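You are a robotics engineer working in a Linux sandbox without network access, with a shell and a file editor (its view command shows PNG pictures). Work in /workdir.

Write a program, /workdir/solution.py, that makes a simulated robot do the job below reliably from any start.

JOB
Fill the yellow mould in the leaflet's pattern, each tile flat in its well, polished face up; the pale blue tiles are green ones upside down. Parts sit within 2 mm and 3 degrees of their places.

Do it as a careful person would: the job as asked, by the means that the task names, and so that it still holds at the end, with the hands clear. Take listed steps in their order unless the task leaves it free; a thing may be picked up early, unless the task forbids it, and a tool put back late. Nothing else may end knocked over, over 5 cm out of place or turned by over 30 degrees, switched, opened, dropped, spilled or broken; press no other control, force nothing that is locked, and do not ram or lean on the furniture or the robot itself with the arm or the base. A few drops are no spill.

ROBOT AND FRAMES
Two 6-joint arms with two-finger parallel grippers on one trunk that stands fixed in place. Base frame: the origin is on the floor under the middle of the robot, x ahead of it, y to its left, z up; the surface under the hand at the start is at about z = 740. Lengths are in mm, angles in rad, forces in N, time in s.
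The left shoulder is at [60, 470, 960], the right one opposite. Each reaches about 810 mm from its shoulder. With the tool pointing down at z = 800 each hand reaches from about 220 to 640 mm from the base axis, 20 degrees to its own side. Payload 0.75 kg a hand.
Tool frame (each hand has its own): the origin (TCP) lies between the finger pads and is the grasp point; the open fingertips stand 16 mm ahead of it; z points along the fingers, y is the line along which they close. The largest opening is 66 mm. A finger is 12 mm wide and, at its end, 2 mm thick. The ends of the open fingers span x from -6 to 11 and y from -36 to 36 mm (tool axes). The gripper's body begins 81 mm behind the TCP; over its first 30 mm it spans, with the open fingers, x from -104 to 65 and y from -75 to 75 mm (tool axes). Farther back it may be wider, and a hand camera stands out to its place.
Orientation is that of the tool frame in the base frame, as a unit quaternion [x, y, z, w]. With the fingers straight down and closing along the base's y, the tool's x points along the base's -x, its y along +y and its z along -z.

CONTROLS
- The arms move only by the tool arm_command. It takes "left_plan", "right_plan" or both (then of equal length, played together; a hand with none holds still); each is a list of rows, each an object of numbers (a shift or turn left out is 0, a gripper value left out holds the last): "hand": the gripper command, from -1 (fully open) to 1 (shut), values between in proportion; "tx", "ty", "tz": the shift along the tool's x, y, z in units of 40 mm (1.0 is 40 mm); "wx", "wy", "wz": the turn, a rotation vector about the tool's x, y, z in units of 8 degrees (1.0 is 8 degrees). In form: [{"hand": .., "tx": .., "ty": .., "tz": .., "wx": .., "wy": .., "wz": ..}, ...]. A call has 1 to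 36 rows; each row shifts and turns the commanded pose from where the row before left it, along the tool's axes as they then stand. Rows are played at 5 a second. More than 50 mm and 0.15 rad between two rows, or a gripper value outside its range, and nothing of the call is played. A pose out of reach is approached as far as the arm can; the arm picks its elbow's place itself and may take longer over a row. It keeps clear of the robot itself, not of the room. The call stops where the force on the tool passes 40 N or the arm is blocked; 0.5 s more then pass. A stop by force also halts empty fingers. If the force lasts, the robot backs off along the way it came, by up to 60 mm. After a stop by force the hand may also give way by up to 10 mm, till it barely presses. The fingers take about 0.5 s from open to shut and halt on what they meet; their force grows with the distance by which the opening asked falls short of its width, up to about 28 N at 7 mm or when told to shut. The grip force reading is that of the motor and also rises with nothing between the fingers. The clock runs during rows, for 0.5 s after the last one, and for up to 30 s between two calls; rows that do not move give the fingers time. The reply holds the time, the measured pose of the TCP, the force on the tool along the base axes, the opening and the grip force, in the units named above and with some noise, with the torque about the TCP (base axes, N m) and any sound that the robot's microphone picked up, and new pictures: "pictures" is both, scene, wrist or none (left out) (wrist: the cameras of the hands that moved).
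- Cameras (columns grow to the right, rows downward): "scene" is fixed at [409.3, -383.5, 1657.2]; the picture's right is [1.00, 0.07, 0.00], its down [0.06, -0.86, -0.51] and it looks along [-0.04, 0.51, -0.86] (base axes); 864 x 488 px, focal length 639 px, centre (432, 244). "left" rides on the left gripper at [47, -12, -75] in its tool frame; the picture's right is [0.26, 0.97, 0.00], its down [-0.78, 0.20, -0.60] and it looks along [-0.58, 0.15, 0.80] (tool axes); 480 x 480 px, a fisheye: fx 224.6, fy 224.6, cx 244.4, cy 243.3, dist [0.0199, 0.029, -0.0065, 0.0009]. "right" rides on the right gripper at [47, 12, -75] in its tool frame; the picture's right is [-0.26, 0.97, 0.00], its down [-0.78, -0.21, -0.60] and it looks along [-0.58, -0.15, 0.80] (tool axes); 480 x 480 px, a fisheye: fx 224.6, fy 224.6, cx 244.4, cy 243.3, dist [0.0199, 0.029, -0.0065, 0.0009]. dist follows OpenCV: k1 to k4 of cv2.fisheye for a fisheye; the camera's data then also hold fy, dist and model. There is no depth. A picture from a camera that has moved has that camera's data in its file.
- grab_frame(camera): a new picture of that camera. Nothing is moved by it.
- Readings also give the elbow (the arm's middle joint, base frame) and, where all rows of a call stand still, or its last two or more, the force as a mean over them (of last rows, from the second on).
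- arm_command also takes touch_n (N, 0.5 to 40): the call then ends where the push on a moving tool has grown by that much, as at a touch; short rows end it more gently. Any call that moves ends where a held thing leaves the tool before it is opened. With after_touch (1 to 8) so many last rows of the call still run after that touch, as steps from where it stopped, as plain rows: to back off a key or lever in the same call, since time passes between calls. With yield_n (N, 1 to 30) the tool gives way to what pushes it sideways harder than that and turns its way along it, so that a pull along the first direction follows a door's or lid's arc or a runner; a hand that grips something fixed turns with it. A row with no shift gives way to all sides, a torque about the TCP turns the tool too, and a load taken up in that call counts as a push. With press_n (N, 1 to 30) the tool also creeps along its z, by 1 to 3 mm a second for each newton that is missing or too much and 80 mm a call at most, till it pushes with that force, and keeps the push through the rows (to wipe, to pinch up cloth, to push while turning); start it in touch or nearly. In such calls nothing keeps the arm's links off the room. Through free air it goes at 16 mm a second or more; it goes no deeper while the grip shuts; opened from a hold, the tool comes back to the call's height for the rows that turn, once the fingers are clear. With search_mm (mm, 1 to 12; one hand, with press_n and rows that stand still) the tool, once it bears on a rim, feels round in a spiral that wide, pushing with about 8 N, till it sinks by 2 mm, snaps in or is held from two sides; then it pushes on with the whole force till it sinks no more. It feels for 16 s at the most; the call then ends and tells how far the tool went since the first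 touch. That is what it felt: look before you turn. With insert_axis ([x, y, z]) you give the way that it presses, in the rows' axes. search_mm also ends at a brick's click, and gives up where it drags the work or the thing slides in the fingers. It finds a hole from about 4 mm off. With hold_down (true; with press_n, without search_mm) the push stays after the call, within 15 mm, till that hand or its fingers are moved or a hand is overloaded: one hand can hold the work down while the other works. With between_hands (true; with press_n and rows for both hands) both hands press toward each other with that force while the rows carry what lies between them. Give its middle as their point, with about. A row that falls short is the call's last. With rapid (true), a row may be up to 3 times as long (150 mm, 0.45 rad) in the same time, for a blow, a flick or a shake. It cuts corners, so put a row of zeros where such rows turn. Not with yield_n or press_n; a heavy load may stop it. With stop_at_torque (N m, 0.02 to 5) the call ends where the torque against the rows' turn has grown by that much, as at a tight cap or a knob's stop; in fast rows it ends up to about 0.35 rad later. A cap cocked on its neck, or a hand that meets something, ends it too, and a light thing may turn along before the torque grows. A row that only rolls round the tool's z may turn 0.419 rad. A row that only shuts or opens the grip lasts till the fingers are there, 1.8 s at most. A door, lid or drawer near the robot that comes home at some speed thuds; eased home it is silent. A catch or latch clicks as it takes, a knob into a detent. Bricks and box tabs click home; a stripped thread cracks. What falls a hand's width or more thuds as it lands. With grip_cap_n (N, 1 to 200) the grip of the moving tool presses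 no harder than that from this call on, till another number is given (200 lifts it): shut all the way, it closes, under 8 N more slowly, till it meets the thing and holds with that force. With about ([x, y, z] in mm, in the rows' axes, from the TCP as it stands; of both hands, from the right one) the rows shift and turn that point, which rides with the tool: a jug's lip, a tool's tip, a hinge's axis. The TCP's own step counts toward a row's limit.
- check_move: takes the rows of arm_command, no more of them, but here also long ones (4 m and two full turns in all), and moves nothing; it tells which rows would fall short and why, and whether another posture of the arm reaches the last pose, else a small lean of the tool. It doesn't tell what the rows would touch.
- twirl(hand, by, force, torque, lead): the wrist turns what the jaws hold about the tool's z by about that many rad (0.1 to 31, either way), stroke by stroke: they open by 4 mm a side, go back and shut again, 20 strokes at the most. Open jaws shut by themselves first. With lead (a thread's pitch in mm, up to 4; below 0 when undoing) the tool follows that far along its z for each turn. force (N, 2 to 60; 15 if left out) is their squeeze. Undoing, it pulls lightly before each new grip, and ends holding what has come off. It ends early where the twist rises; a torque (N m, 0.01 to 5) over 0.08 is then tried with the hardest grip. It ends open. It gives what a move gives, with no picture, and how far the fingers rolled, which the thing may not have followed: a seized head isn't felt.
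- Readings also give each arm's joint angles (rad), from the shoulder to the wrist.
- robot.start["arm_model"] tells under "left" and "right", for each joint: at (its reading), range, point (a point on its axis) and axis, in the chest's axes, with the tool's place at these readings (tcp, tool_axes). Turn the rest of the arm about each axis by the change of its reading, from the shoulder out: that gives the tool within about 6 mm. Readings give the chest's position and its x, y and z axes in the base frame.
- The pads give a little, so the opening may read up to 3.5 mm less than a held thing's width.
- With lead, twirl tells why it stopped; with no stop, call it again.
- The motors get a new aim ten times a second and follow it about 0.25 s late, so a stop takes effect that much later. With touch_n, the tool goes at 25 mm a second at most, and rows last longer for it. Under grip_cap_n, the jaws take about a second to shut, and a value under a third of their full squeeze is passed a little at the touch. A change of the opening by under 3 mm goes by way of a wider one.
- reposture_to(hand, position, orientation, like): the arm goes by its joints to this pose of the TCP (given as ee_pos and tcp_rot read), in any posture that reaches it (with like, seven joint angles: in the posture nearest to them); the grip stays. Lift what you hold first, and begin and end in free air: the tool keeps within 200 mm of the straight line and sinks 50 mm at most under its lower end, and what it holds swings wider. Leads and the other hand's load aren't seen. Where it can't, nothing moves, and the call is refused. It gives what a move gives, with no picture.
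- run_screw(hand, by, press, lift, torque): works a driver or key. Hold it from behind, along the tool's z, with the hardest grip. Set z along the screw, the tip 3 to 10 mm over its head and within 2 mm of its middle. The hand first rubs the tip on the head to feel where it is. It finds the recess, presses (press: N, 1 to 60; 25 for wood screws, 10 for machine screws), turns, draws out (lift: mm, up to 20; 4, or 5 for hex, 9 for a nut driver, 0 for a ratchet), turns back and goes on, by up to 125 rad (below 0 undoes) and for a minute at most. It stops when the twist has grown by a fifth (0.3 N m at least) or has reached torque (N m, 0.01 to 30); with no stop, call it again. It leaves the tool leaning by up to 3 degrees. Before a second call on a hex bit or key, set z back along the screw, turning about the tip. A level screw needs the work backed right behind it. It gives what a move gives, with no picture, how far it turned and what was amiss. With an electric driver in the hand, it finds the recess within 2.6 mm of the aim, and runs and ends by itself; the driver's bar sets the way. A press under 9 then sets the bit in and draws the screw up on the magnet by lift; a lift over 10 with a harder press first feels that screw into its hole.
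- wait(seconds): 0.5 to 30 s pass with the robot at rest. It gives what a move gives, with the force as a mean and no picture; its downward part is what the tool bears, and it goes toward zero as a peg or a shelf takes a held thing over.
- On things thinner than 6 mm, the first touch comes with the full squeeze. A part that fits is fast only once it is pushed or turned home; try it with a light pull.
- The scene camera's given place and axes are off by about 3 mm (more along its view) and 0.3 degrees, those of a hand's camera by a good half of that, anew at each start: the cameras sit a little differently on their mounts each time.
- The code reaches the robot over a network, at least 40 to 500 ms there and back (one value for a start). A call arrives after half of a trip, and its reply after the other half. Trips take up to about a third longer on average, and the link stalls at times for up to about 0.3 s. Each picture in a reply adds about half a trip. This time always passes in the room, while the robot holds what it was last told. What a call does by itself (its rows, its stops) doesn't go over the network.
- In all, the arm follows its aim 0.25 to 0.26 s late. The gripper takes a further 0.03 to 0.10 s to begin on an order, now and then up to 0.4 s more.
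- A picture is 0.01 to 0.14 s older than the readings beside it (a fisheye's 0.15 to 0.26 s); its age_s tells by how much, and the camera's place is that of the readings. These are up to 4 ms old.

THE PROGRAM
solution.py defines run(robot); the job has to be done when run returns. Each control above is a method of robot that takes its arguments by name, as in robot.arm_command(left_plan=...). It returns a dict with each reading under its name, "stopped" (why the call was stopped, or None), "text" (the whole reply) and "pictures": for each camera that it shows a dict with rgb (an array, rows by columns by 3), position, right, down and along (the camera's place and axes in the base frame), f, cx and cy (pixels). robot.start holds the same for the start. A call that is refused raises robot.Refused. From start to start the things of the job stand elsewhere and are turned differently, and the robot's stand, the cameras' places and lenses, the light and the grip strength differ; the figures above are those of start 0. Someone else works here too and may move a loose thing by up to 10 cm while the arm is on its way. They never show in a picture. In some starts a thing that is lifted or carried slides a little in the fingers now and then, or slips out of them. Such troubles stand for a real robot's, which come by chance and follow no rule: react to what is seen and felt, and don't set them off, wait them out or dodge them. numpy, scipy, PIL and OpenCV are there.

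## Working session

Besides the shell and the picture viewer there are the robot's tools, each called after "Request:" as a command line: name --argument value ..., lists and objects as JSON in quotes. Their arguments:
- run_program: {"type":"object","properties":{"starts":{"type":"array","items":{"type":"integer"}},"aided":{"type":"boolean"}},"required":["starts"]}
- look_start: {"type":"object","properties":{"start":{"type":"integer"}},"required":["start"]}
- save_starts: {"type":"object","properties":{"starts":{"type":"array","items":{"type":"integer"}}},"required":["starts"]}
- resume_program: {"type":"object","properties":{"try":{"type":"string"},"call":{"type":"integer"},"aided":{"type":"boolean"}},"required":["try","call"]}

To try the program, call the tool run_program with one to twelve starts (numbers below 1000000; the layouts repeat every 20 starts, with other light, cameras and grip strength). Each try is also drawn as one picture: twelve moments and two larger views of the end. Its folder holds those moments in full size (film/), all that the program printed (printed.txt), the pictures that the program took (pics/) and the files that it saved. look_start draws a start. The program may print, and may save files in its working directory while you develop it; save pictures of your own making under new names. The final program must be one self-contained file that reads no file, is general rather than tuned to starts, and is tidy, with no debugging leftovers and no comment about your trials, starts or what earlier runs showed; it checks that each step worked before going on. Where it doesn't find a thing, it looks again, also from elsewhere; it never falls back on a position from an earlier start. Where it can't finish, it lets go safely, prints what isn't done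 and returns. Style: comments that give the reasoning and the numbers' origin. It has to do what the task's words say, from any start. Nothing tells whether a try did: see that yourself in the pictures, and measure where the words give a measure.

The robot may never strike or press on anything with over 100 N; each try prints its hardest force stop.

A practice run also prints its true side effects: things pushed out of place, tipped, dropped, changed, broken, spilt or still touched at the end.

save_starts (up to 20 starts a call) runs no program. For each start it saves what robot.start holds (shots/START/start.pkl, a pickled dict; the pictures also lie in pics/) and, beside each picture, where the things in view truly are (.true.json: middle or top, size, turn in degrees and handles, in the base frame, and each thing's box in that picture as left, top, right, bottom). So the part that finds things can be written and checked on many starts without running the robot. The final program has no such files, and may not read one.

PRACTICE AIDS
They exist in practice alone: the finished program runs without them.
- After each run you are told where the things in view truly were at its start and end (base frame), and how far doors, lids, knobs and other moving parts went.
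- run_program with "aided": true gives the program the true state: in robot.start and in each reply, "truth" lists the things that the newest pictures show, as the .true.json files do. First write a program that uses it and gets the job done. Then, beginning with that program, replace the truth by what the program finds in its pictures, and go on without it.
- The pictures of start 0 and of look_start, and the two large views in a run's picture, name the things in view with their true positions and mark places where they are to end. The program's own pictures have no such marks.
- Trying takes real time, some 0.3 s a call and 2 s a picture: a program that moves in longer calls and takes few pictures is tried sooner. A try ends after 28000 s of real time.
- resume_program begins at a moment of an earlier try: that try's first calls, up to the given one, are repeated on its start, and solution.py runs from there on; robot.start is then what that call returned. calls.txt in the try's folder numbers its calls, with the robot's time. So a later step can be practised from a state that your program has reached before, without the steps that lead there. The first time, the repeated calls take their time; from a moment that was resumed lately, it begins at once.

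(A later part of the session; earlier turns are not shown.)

```bash
cd /workdir && cat src/a_geom.py src/b_vision.py
```

```text
"""Fills the mould with mosaic tiles in the leaflet's pattern.

The fixed camera gives a first map of the mould and the two racks, and the pattern is read off
the leaflet. The arms' readings are millimetres and degrees off, so each grasp and each insertion
is aimed by the hand's own camera, which shows the fingers, the tile and the well in one picture.
A tile that lies upside down is passed to the other hand, which takes it from below. Each step is
checked; if one fails, the table is looked over again and the work goes on from what is found.

Lengths are in mm and angles in rad. A pose is a 4 x 4 matrix in the base frame.
"""
import copy
import functools
import itertools
from collections import Counter
from contextlib import suppress

import cv2
import numpy as np
from scipy.ndimage import gaussian_filter1d, maximum_filter1d, minimum_filter1d
from scipy.optimize import linear_sum_assignment
from scipy.signal import argrelmax
from scipy.spatial.transform import Rotation

DEG = np.pi / 180
UP = np.array([0.0, 0.0, 1.0])

# Sizes in mm, measured in close hand-camera pictures. Heights are above the floor.
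TABLE = 740.0
HALF = {"tile": np.array([24.0, 24.0, 4.0]),
        "mould": np.array([110.0, 110.0, 4.0]),
        "rack": np.array([161.0, 85.5, 3.0])}
PITCH = 51.0                 # from well to well; a well is 49.5 wide
RIM_INSIDE = 101.2           # from the mould's middle to the inside of its rim
RIB_TOP = TABLE + 7.4
WELL_FLOOR = TABLE + 3.0
RAIL_TOP = TABLE + 16.0
BEVEL = 0.5                  # radius of a tile's edges
RACK_ROW = 44.0              # from a rack's middle to each of its two rows of tiles
RAILS = (155.0, 16.0)        # half the length and half the width of the pair of rails under a row
SLOTS = [(x, y) for x in (-120, -40, 40, 120) for y in (-RACK_ROW, RACK_ROW)]
TIP = np.array([3.3, 0.0, 16.6])   # middle of the fingers' end edges in the tool frame
TIP_HALF = 5.0                     # half the length of that edge


# ---------------------------------------------------------------- geometry

def pose(R, p):
    T = np.eye(4)
    T[:3, :3], T[:3, 3] = R, p
    return T


def shift(x, y, z):
    return pose(np.eye(3), (x, y, z))


def inv(T):
    return pose(T[:3, :3].T, -T[:3, :3].T @ T[:3, 3])


def rot(v):
    return cv2.Rodrigues(np.asarray(v, float))[0]


def rotvec(R):
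    return Rotation.from_matrix(R).as_rotvec()


def turn(x, y, z):
    return pose(rot((x, y, z)), np.zeros(3))


def flat(x, y, z, yaw):
    return pose(rot(UP * yaw), (x, y, z))


def apply(T, P):
    return np.asarray(P, float) @ T[:3, :3].T + T[:3, 3]


def yaw_of(T):
    return np.arctan2(T[1, 0], T[0, 0])


def tilt_of(T):
    return np.arccos(np.clip(T[2, 2], -1, 1))


def wrap(angle, period=2 * np.pi):
    return (angle + period / 2) % period - period / 2


def difference(A, B):
    """The shift and the turn (base axes) that take pose B to pose A."""
    return np.r_[A[:3, 3] - B[:3, 3], rotvec(A[:3, :3] @ B[:3, :3].T)]


def moved(T, d):
    """The inverse of difference: T shifted and turned about its own origin."""
    return pose(rot(d[3:]) @ T[:3, :3], T[:3, 3] + d[:3])


def raised(T, dz):
    return shift(0, 0, dz) @ T


def distance(A, B):
    return np.linalg.norm(A[:2, 3] - B[:2, 3])


def unit(v):
    return v / (np.linalg.norm(v, axis=-1, keepdims=True) + 1e-12)


def orthonormal(columns):
    u, _, vt = np.linalg.svd(np.array(columns, float).T)
    return u @ vt


class Trouble(Exception):
    """Something isn't as expected: the step is given up and the table is looked over again."""


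class Thing:
    """A tile, the mould or a rack: a box whose pose T is that of its middle, z up."""

    def __init__(self, colour, T):
        self.colour, self.T = colour, T       # of a tile, the colour of its upper face
        self.kind = colour if colour in HALF else "tile"
        self.half = HALF[self.kind]
        self.level = T[2, 3]                  # height of its middle if it lies flat, else None
        self.filled = {}                      # the mould's wells that hold a tile
        self.doubtful = set()                 # those of them in which it may not lie flat

    def corners(self):
        return apply(self.T, np.array(list(itertools.product((-1, 1), repeat=3))) * self.half)

    def outside(self, P):
        """How far these points lie beside its outline, seen from above; below 0 within it."""
        local = (np.asarray(P)[..., :2] - self.T[:2, 3]) @ rot(UP * yaw_of(self.T))[:2, :2]
        return (abs(local) - self.half[:2]).max(-1)


# ---------------------------------------------------------------- pictures

# Colours as (mean log brightness, log red/green, log green/blue) relative to the table, which
# takes out each camera's exposure and cast: their mean and spread, measured in pictures.
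COLOURS = {"table": ((-0.03, 0.00, 0.00), (0.20, 0.04, 0.04)),
           "mould": ((-0.15, 0.30, 0.62), (0.35, 0.11, 0.24)),
           "red": ((-0.53, 0.54, 0.11), (0.30, 0.17, 0.08)),
           "green": ((-0.58, -0.27, -0.01), (0.35, 0.10, 0.05)),
           "blue": ((0.15, -0.16, -0.18), (0.28, 0.05, 0.05)),
           "cream": ((0.33, -0.02, 0.04), (0.13, 0.035, 0.04)),
           "rack": ((-0.85, 0.10, 0.10), (0.30, 0.06, 0.06)),
           "robot": ((-1.30, -0.04, -0.04), (0.45, 0.07, 0.07)),
           "red glare": ((-0.15, 0.23, -0.01), (0.18, 0.07, 0.05)),
           "green glare": ((-0.12, -0.18, -0.05), (0.18, 0.05, 0.04)),
           "shaded": ((-1.42, -0.15, 0.13), (0.22, 0.06, 0.05))}   # a green face held upright
SHADOW = 0.75   # the light that is left under the hand, where cream is as dim as the table
LABEL = {name: i for i, name in enumerate(COLOURS)}
# A polished face that mirrors the lamp looks pale, and a green one then nearly blue. So green
# and blue tiles are searched for alike, and a face counts as green once it was seen dark.
GREENISH = ["green", "green glare", "blue"]
LOOKS = {"mould": ["mould"], "rack": ["rack"], "cream": ["cream"], "red": ["red", "red glare"],
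         "green": GREENISH, "blue": GREENISH, "shaded": ["shaded", "green"]}
PALE = ["blue", "green glare", "red glare"]
OPPONENT = np.array([[1 / 3, 1 / 3, 1 / 3], [1, -1, 0], [0, 1, -1]])

# A finger in the tool frame, y counted outward from its pad: three straight pieces of its
# outline (end, end, number of points), measured in hand-camera pictures; and a hull around it.
FINGER_LINES = [((7.0, 0.2, 16.6), (0.5, 0.2, 16.6), 6),
                ((-3.2, 0.64, 12.0), (-23.1, 6.06, -43.4), 28),
                ((13.5, 13.8, -9.6), (8.45, 4.5, 14.1), 20)]
FINGER_HULL = np.array([(8.6, 0, 17), (-2, 0, 17), (8.4, 4, 17), (15, 16.5, -16), (22, 27, -30),
                        (26, 34, -48), (30, 40, -72), (-34, 8, -72), (26, 8, -72)], float)
IMAGE_CIRCLE = 262   # px; beyond it a hand camera's picture is dim or black
BODY_ROW = 435       # the gripper's body fills a hand camera's picture below this row

# Kinds of edge: any change, a bright line, the end of the yellow, the end of a face's own colour.
STEP, RIDGE, RIM, SEAM = range(4)


class Picture:
    def __init__(self, data):
        self.rgb = data["rgb"].astype(np.float32)
        self.focal = np.array([data["f"], data.get("fy", data["f"])])
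        self.centre = np.array([data["cx"], data["cy"]])
        self.dist = data["dist"] if data.get("model") == "fisheye" else None
        self.T = pose(orthonormal([data["right"], data["down"], data["along"]]), data["position"])
        self.table = np.array([147.0, 138.0, 132.0])   # the table's colour in this camera
        self.usable = np.ones(self.rgb.shape[:2], np.float32)
        self.smooth = cv2.GaussianBlur(self.rgb, (0, 0), 0.7)

    def project(self, P):
        """Pixels of points given in the camera's own frame."""
        if self.dist is None:
            return P[..., :2] / np.maximum(P[..., 2:], 1e-6) * self.focal + self.centre
        r = np.hypot(P[..., 0], P[..., 1]) + 1e-9
        angle = np.minimum(np.arctan2(r, P[..., 2]), 1.6)
        bent = angle * np.polyval([*self.dist[::-1], 1], angle ** 2)
        return P[..., :2] * (bent / r)[..., None] * self.focal + self.centre

    def pixels(self, P):
        """Pixels of points given in the frame that the camera's pose T is given in."""
        return self.project(apply(inv(self.T), P))

    def sample(self, image, uv):
        grid = uv.astype(np.float32).reshape(len(uv), -1, 2)
        out = cv2.remap(image, grid[..., 0], grid[..., 1], cv2.INTER_LINEAR)
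        return out.reshape(uv.shape[:-1] + image.shape[2:])

    def hide_gripper(self, mount, opening):
        rows, cols = np.indices(self.usable.shape)
        mask = np.hypot(cols - self.centre[0], rows - self.centre[1]) < IMAGE_CIRCLE
        mask = (mask & (rows < BODY_ROW)).astype(np.uint8)
        ends = np.array(list(itertools.combinations(FINGER_HULL, 2)))
        steps = np.linspace(0, 1, 24)[:, None, None]
        finger = ends[:, 0] * steps + ends[:, 1] * (1 - steps) + (0, opening / 2, 0)
        for side in (-1, 1):
            uv = self.project(apply(inv(mount), finger.reshape(-1, 3) * (1, side, 1)))
            cv2.fillConvexPoly(mask, cv2.convexHull(np.round(uv).astype(np.int32)), 0)
        self.usable = cv2.erode(mask, np.ones((5, 5)), borderValue=0).astype(np.float32)

    def hide(self, thing):
        corners = thing.corners()
        edges = np.vstack([np.linspace(a, b, 6) for a, b in itertools.combinations(corners, 2)])
        hull = cv2.convexHull(np.round(self.pixels(edges)).astype(np.int32))
        cv2.fillConvexPoly(self.usable, hull, 0)
        cv2.polylines(self.usable, [hull], True, 0, 5)

    def balance(self):
        """Learns the table's colour from the bright, greyish spots in the middle of its top."""
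        patch = np.broadcast_arrays(np.arange(330, 660, 6), np.arange(-330, 560, 6)[:, None], TABLE)
        rgb = self.sample(self.rgb, self.pixels(np.stack(patch, axis=-1))).reshape(-1, 3)
        level = rgb.mean(1)
        greyish = (level > 70) & (np.ptp(rgb, axis=1) < 0.4 * level)
        if greyish.sum() > 30:
            self.table = np.median(rgb[greyish], axis=0)

    def shade(self, rgb):
        return np.log((rgb + 4) / (self.table + 4)) @ OPPONENT.T

    def labels(self, P):
        """The colour class at these points; -1 where the picture doesn't show them."""
        uv = self.pixels(P)
        shade = self.shade(self.sample(self.smooth, uv))
        cost = [(((shade - mean) / spread) ** 2).sum(-1) + 2 * np.log(spread).sum()
                for mean, spread in COLOURS.values()]
        return np.where(self.sample(self.usable, uv) > 0.99, np.argmin(cost, axis=0), -1)

    def edge_strength(self, uv, normal, kind, reach):
        """Offsets along each normal, up to reach px, and how clear an edge lies at each."""
        s = np.arange(-reach.max() - 3.5, reach.max() + 3.51, 0.5)
        line = uv[:, None] + normal[:, None] * s[:, None]
        along = normal[:, None, ::-1] * (1, -1)
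        rgb = np.mean([self.sample(self.rgb, line + along * a) for a in (-1.5, -0.5, 0.5, 1.5)], 0)
        rgb = rgb / (rgb.mean(1, keepdims=True) + 15)
        # Hue counts more than brightness: shadows and sheen change only the latter.
        slope = gaussian_filter1d(rgb @ OPPONENT.T, 1.7, axis=1, order=1) * (2, 3, 3)
        step = np.linalg.norm(slope, axis=2)
        # A rib's top is paler than what lies on both sides of it, unlike the fringe of its shadow.
        blue = gaussian_filter1d(rgb[..., 2], 1, axis=1)
        flank = minimum_filter1d(blue, 5, axis=1)
        pale = blue - np.maximum(np.roll(flank, 5, axis=1), np.roll(flank, -5, axis=1))
        ridge = -8 * gaussian_filter1d(rgb.mean(2), 2.0, axis=1, order=2)
        ridge *= maximum_filter1d(pale, 3, axis=1) > 0.055
        # The normals point inward, so a line ends on the face whose edge it is to find.
        unlike = (rgb - rgb[:, -4:].mean(1, keepdims=True)) @ OPPONENT.T * (2, 3, 3)
        seam = np.maximum(-(slope * unit(unlike)).sum(2), 0)
        rim = step * (slope[..., 2] > 0)
        strength = np.choose(kind[:, None].astype(int), [step, ridge, rim, seam])
        strength *= self.sample(self.usable, line) > 0.99
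        return s[6:-6], strength[:, 6:-6]

    def find_edges(self, uv, normal, kind, reach):
        """Offset of the best edge near each point, and a weight for it (0: none there)."""
        reach = reach + 2.0 * (kind[:, None] == SEAM)      # a seated tile has some play
        s, strength = self.edge_strength(uv, normal, kind, reach)
        left, mid, right = strength[:, :-2], strength[:, 1:-1], strength[:, 2:]
        peak = (mid > left) & (mid >= right) & (left > 0) & (right > 0)
        peak &= abs(s[1:-1]) < reach + 0.2
        nearness = np.exp(-0.7 * (s[1:-1] / reach) ** 2)
        best = np.argmax(peak * np.tanh(np.abs(mid) / 0.12) * nearness, axis=1)
        left, mid, right, peak = (a[np.arange(len(uv)), best] for a in (left, mid, right, peak))
        offset = s[1:-1][best] + 0.25 * (left - right) / np.minimum(left - 2 * mid + right, -1e-9)
        return offset, peak * np.clip((mid - 0.02) / 0.06, 0, 1)


def among(labels, names):
    return np.isin(labels, [LABEL[name] for name in names])


def face_share(pic, tile, names):
    """The share of the tile's visible upper face that has one of these colours."""
    grid = np.linspace(-19, 19, 9)
    labels = pic.labels(apply(tile.T, np.stack(np.broadcast_arrays(grid, grid[:, None], 4.0), -1)))
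    return among(labels, names).sum() / max((labels >= 0).sum(), 20)


def sides_in_place(pic, T):
    """For each side of a tile at T: 1 if its edge is seen there, 0 if not, nan if it can't be told.

    A well allows 0.75 mm either way. An edge that rests on a rib stands out and is raised; seen
    from across the tile, both make it appear farther out, by 2 mm at least.
    """
    across, eye = np.arange(-6, 5.5, 0.2), apply(inv(T), pic.T[:3, 3])
    verdict = np.full((4, 2), np.nan)
    for side, end in itertools.product(range(4), (0, 1)):
        along = np.linspace(10, 21, 16)[:, None] * (2 * end - 1)
        S = turn(0, 0, side * np.pi / 2)
        uv = pic.pixels(apply(T @ S, np.stack(np.broadcast_arrays(24 + across, along, 3.8), -1)))
        if eye @ S[:3, 0] < 26 and pic.sample(pic.usable, uv)[:, across < 3].min() > 0.99:
            rgb = np.median(pic.sample(pic.rgb, uv), axis=0)      # the median drops the veins
            rgb = rgb / (rgb[:10].mean() + 15) @ OPPONENT.T
            step = np.linalg.norm(gaussian_filter1d(rgb, 2, axis=0, order=1) * (5, 10, 10), axis=1)
            peaks = argrelmax(step)[0]
            # True edges reach 0.2 or more, the marbling 0.06.
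            verdict[side, end] = np.any((abs(across[peaks] + 0.2) < 1.5) & (step[peaks] > 0.12))
    return np.fmin(*verdict.T)


def outline(thing, eye, pale=False):
    """Rows of (point, direction, kind, weight, side, line) on the edges seen from eye.

    All is in the thing's frame. Sides 4 and 5 are the mould's ribs, 6 and 7 its seated tiles.
    """
    rows = []
    empty = np.array([[(i, j) not in thing.filled for j in range(4)] for i in range(4)])

    def add(across, along, height, kind=STEP, weight=1.0, middle=0):
        P = np.c_[np.full_like(along, across), along, np.full_like(along, height)] @ R.T + middle
        group = {RIDGE: 4 + side, SEAM: 6 + side % 2}.get(kind, side)
        line = len(rows) if kind == SEAM else side
        rows.append(np.c_[P, np.tile([*R[:, 1], kind, weight, group, line], (len(P), 1))])

    def spaced(half, gap):
        return np.linspace(-half, half, int(2 * half / gap) + 1)

    def in_empty_well(across, along):
        cells = (np.c_[np.full_like(along, across), along] @ R[:2, :2].T // PITCH + 2).astype(int)
        return empty[cells[:, 0], cells[:, 1]]

    for side in range(4):
        R = rot(UP * side * np.pi / 2)
        out, _, above = eye @ R
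        a, b, h = thing.half[side % 2], thing.half[1 - side % 2], thing.half[2]
        gap, bevel = (2.0, BEVEL) if thing.kind == "tile" else (3.0, 0.0)
        # A side that faces the eye shows its lower edge, and its upper one as a crease; a pale
        # face stands out better than its dark sides.
        lower = out > a and not pale
        height = -h + bevel if lower else h - bevel
        ray = unit(np.array([a - out, height - above]))
        add(a - bevel - bevel * ray[1], spaced(b - 3, gap), height + bevel * ray[0],
            RIM if thing.kind == "mould" else STEP)
        if lower and (out - a) > 0.12 * above and thing.kind != "rack":
            add(a - bevel / 3, spaced(b - 3, 2 * gap), h - bevel / 3, weight=0.4)
        if thing.kind == "mould":
            along = spaced(97, 4)
            if out < RIM_INSIDE - 15:
                add(RIM_INSIDE, along[in_empty_well(90, along)], h)
            along = along[abs(wrap(along, PITCH)) > 4]      # not where the ribs cross
            for rib in (-PITCH, 0, PITCH) if side < 2 else ():
                shows = in_empty_well(rib - 9, along) | in_empty_well(rib + 9, along)
                add(rib, along[shows], RIB_TOP - TABLE - h, RIDGE)
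            for middle in map(well_middle, set(thing.filled) - thing.doubtful):
                if out - middle @ R[:, 0] < 20:
                    add(24 - BEVEL / 3, spaced(18, 6), 4 - BEVEL / 3, SEAM, middle=middle)
    return np.vstack(rows)


def hidden(P, eye, tiles):
    """Which of these points lie behind a tile at one of these poses, or closely beside it."""
    out = np.zeros(len(P), bool)
    half = HALF["tile"] + (0.9, 0.9, 0)
    for T in tiles:
        start = apply(inv(T), eye)
        ray = apply(inv(T), P) - start + 1e-9
        a, b = (-half - start) / ray, (half - start) / ray
        enter, leave = np.minimum(a, b).max(1), np.maximum(a, b).min(1)
        out |= (enter < leave) & (enter < 1) & (leave > 0)
    return out


def edge_terms(pic, P, D, kind, reach):
    """For points P on edges along D: px per mm of shift, the px to the edge seen, its weight."""
    uv = pic.pixels(P)
    normal = unit((pic.pixels(P + 0.1 * D) - uv)[:, ::-1] * (1, -1))
    slope = np.stack([((pic.pixels(P + 0.1 * e) - uv) * normal).sum(1) * 10 for e in np.eye(3)], 1)
    offset, weight = pic.find_edges(uv, normal, kind, reach)
    return slope, offset, weight


def fit(pic, thing, doubt, tiles, reaches=(6, 4, 2.5, 1.5, 1.5)):
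    """Moves the thing until its edges lie on those in the picture, searching reaches px far.

    doubt gives how far its x, y, z and the turns about them may be off; tiles may hide edges.
    Returns, for each side of the outline, the share of its visible points that were found
    within 0.8 px (nan for sides out of sight).
    """
    eye, before, spread = pic.T[:3, 3], thing.T, np.asarray(doubt) + 1e-6
    pale = thing.kind == "tile" and face_share(pic, thing, PALE) > 0.5
    for reach in reaches:
        local_eye = apply(inv(thing.T), eye)
        rows = outline(thing, local_eye, pale)
        P, seam = apply(thing.T, rows[:, :3]), rows[:, 6] == SEAM
        seen = pic.sample(pic.usable, pic.pixels(P)[:, None])[:, 0] > 0.99
        seen &= ~hidden(P, eye, tiles)
        seen &= seam | ~hidden(P, eye, [placed(thing, well) for well in thing.filled])
        if thing.kind == "mould":      # far off and at under 30 degrees, its rim is a mere line
            seen &= np.linalg.norm(eye - P, axis=1) < np.maximum(2 * (eye - P)[:, 2], 150)
        if seen.sum() < 12:
            return np.full(8, np.nan)
        P, seam, D = P[seen], seam[seen], rows[seen, 3:6] @ thing.T[:3, :3].T
        kind, worth, side, line = rows[seen, 6:].T
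        slope, offset, weight = edge_terms(pic, P, D, kind, reach)
        # Each edge of a tile may be a little off as a whole: that of a seated one by its play.
        # A side that faces the eye has several edges close together, so it has little say until
        # the others have placed the tile.
        slack = 0.5 * seam * (slope * np.cross(D, UP)).sum(1)
        if thing.kind == "tile":
            facing = local_eye[[0, 1, 0, 1]] * (1, 1, -1, -1) > 24
            slack = np.where(facing & (reach > 2), 0.6 * reach, 0.3)[side.astype(int)]
        J = np.c_[np.c_[slope, np.cross(P - thing.T[:3, 3], slope)] * spread,
                  slack[:, None] * (line[:, None] == np.unique(line))]
        strayed = np.r_[difference(thing.T, before) / spread, np.zeros(J.shape[1] - 6)]
        step = robust_step(J, offset, weight * worth, strayed, reach)
        thing.T = moved(thing.T, step[:6] * spread)
    found = (weight > 0) & (abs(offset - J @ step) < 0.8)
    # A side counts by the clearer of its two edges.
    edges = [[(side == k) & (worth == w) for w in (1, 0.4)] for k in range(8)]
    return np.array([max([found[edge].mean() for edge in pair if edge.sum() >= 5], default=np.nan)
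                     for pair in edges])


def well_middle(well):
    """Where a tile in this well lies in the mould's frame; wells count along its x and y."""
    return np.r_[(np.array(well) - 1.5) * PITCH, WELL_FLOOR - TABLE]


def placed(mould, well):
    return mould.T @ shift(*well_middle(well))


def wrong_wells(pic, mould, tiles):
    """The wells, and like squares around the mould, that don't show the colour that they should."""
    grid, wrong = np.c_[np.argwhere(np.ones((5, 5))) * 8 - 16, np.zeros(25)], []
    seated = [placed(mould, well) for well in mould.filled]
    for well in set(itertools.product(range(-1, 5), repeat=2)) - mould.doubtful:
        inside, tile = min(well) >= 0 and max(well) < 4, mould.filled.get(well)
        P = apply(placed(mould, well), grid + (0, 0, 4 if tile else -4))
        behind = hidden(P, pic.T[:3, 3], tiles + seated * (not tile))
        labels = np.where(behind, -1, pic.labels(P[None])[0])
        if tile:      # in the shade or in the lamp's glare, only the strong colours are sure
            odd = among(labels, {"mould", "red", "green"} - {tile.colour})
        else:
            odd = among(labels, set(COLOURS) - {"mould", "robot"} if inside else ["mould"])
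        if odd.sum() > max(0.8 * (labels >= 0).sum(), 6):
            wrong.append(well)
    return wrong


def robust_step(J, offset, weight, strayed, reach):
    """Least squares with a unit prior, in which ever smaller misfits count as outliers."""
    step = np.zeros(J.shape[1])
    for scale in reach * np.array([1, 0.6, 0.4, 0.3, 0.25, 0.25]):
        w = weight / (1 + ((offset - J @ step) / scale) ** 2) ** 2 / max(scale, 0.6) ** 2
        step = np.linalg.solve(J.T @ (J * w[:, None]) + np.eye(len(step)),
                               J.T @ (w * offset) - strayed)
    return step


def fit_mount(pic, mount, opening):
    """The camera's true pose on the gripper, from the fingers' outline; and the share found."""
    P = np.vstack([np.linspace(a, b, n) for a, b, n in FINGER_LINES]) + (0, opening / 2, 0)
    D = np.vstack([np.tile(unit(np.subtract(b, a)), (n, 1)) for a, b, n in FINGER_LINES])
    P, D = np.vstack([P, P * (1, -1, 1)]), np.vstack([D, D * (1, -1, 1)])
    spread = np.array([1.5, 1.5, 2.0] + [0.17 * DEG] * 3)   # as the robot's description gives it
    pic.T = mount
    for reach in (14, 9, 5, 3, 2, 1.5):
        slope, offset, weight = edge_terms(pic, P, D, np.full(len(P), STEP), reach)
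        J = -np.c_[slope, np.cross(P - pic.T[:3, 3], slope)] * spread
        step = robust_step(J, offset, weight * 4, difference(pic.T, mount) / spread, reach)
        pic.T = moved(pic.T, step * spread)
    return pic.T, np.mean((weight > 0) & (abs(offset) < 0.8))


def find(pic, colour, around, reach, least):
    """Poses of things of this colour within reach of the pose around, and in its plane.

    The picture is laid flat on the things' top and matched with their shape in every turn.
    Returns (score, pose), the best first; a perfect match scores 1.
    """
    kind = colour if colour in HALF else "tile"
    a, b, top = HALF[kind]
    cell, ring = (2.0, 9.0) if kind == "tile" else (3.0, 14.0)
    n = int((np.hypot(a, b) + ring) / cell) + 1
    counts = (np.broadcast_to(reach, 2) // cell).astype(int) + n
    x, y = (cell * np.arange(-m, m + 1) for m in counts)
    labels = pic.labels(apply(around, np.stack(np.broadcast_arrays(x, y[:, None], top), axis=-1)))
    own = among(labels, LOOKS[colour])
    unseen = (labels < 0) | (labels == LABEL["robot"]) & (colour != "shaded")
    # A large thing has to stand on the table; what lies around a tile is merely not tile.
    other = ~own & ~unseen if kind == "tile" else among(labels, ("table", "cream"))
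    inside = np.where(unseen, 0.25, np.where(own, 1, -0.5)).astype(np.float32)
    outside = np.where(unseen, 0.4, np.where(other, 1, -1.0 * own)).astype(np.float32)
    gx, gy = np.meshgrid(*[cell * np.arange(-n, n + 1)] * 2)
    yaws = np.arange(-90, 90, 2) if a != b else np.arange(-45, 45, 5 if kind == "tile" else 2)
    scores = []
    for yaw in yaws * DEG:
        u, v = gx * np.cos(yaw) + gy * np.sin(yaw), gy * np.cos(yaw) - gx * np.sin(yaw)
        out = np.maximum(abs(u) - a, abs(v) - b)
        body = (out < -1) & ((out > -10) | (kind == "tile"))
        beside = (out > 2) & (out < ring)
        scores.append(sum(cv2.matchTemplate(image, (part / part.sum()).astype(np.float32),
                                            cv2.TM_CCORR) * share
                          for image, part, share in ((inside, body, 0.6), (outside, beside, 0.4))))
    best, which = np.max(scores, axis=0), np.argmax(scores, axis=0)
    found = []
    while best.max() > least:
        row, col = np.unravel_index(best.argmax(), best.shape)
        spot = flat(x[col + n], y[row + n], 0, yaws[which[row, col]] * DEG)
        found.append((float(best[row, col]), around @ spot))
        cv2.circle(best, (int(col), int(row)), int(1.5 * a / cell), -1, -1)
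    return found


# The leaflet leans back behind the work; laid flat on this plane, it appears about upright.
LEAFLET = shift(740, 0, TABLE) @ turn(0, -55 * DEG, 0)
# Its printed tiles, measured like the colours above, but relative to the paper.
INKS = {"red": (-1.14, 0.57, 0.03), "green": (-1.30, -0.19, 0.01), "cream": (-0.30, 0.04, 0.14)}


def read_leaflet(pic):
    """The pattern of each finished mosaic drawn on the leaflet, row by row from the far left."""
    up, left = np.broadcast_arrays(np.arange(450, -100, -1.5)[:, None], np.arange(600, -400, -1.5))
    sheet = pic.sample(pic.rgb, pic.pixels(apply(LEAFLET, np.stack([up, left, 0 * up], axis=-1))))
    paper = cv2.blur(cv2.dilate(cv2.blur(sheet, (5, 5)), np.ones((61, 61))), (31, 31))
    ink = (sheet[..., 2] < 0.6 * paper[..., 2]).astype(np.uint8)
    for hole in cv2.findContours(ink, cv2.RETR_LIST, cv2.CHAIN_APPROX_SIMPLE)[0]:
        if cv2.contourArea(hole) < 900:
            cv2.fillPoly(ink, [hole], 1)
    ink = cv2.morphologyEx(ink, cv2.MORPH_OPEN, np.ones((7, 7)))   # takes off lines and letters
    cells = ((np.argwhere(np.ones((4, 4)))[:, ::-1] - 1.5) * PITCH)[:, None]
    cells = cells + 10 * (np.argwhere(np.ones((3, 3))) - 1)
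    square = np.float32([(-1, -1), (1, -1), (1, 1), (-1, 1)]) * np.float32(HALF["mould"][0])
    patterns = []
    for blob in cv2.findContours(ink, cv2.RETR_LIST, cv2.CHAIN_APPROX_NONE)[0]:
        points = blob[:, 0].astype(np.float32)
        quad = points[np.argmax(points @ square.T, axis=0)]
        if not 900 < 0.9 * cv2.contourArea(blob) < cv2.contourArea(quad) < 20000:
            continue
        uv = cv2.perspectiveTransform(cells, cv2.getPerspectiveTransform(square, quad))
        shade = np.log((pic.sample(sheet, uv) + 4) / (pic.sample(paper, uv) + 4)) @ OPPONENT.T
        misfit = np.linalg.norm((shade[:, :, None] - list(INKS.values())) * (2, 4, 6), axis=-1)
        misfit = np.sort(misfit, axis=1)[:, 6]       # most of a cell has to have the colour
        if misfit.min(1).max() < 1 and np.ptp(misfit.argmin(1)) > 0:   # one colour alone: a brick
            patterns.append(tuple(list(INKS)[i] for i in misfit.argmin(1)))
    return patterns
```

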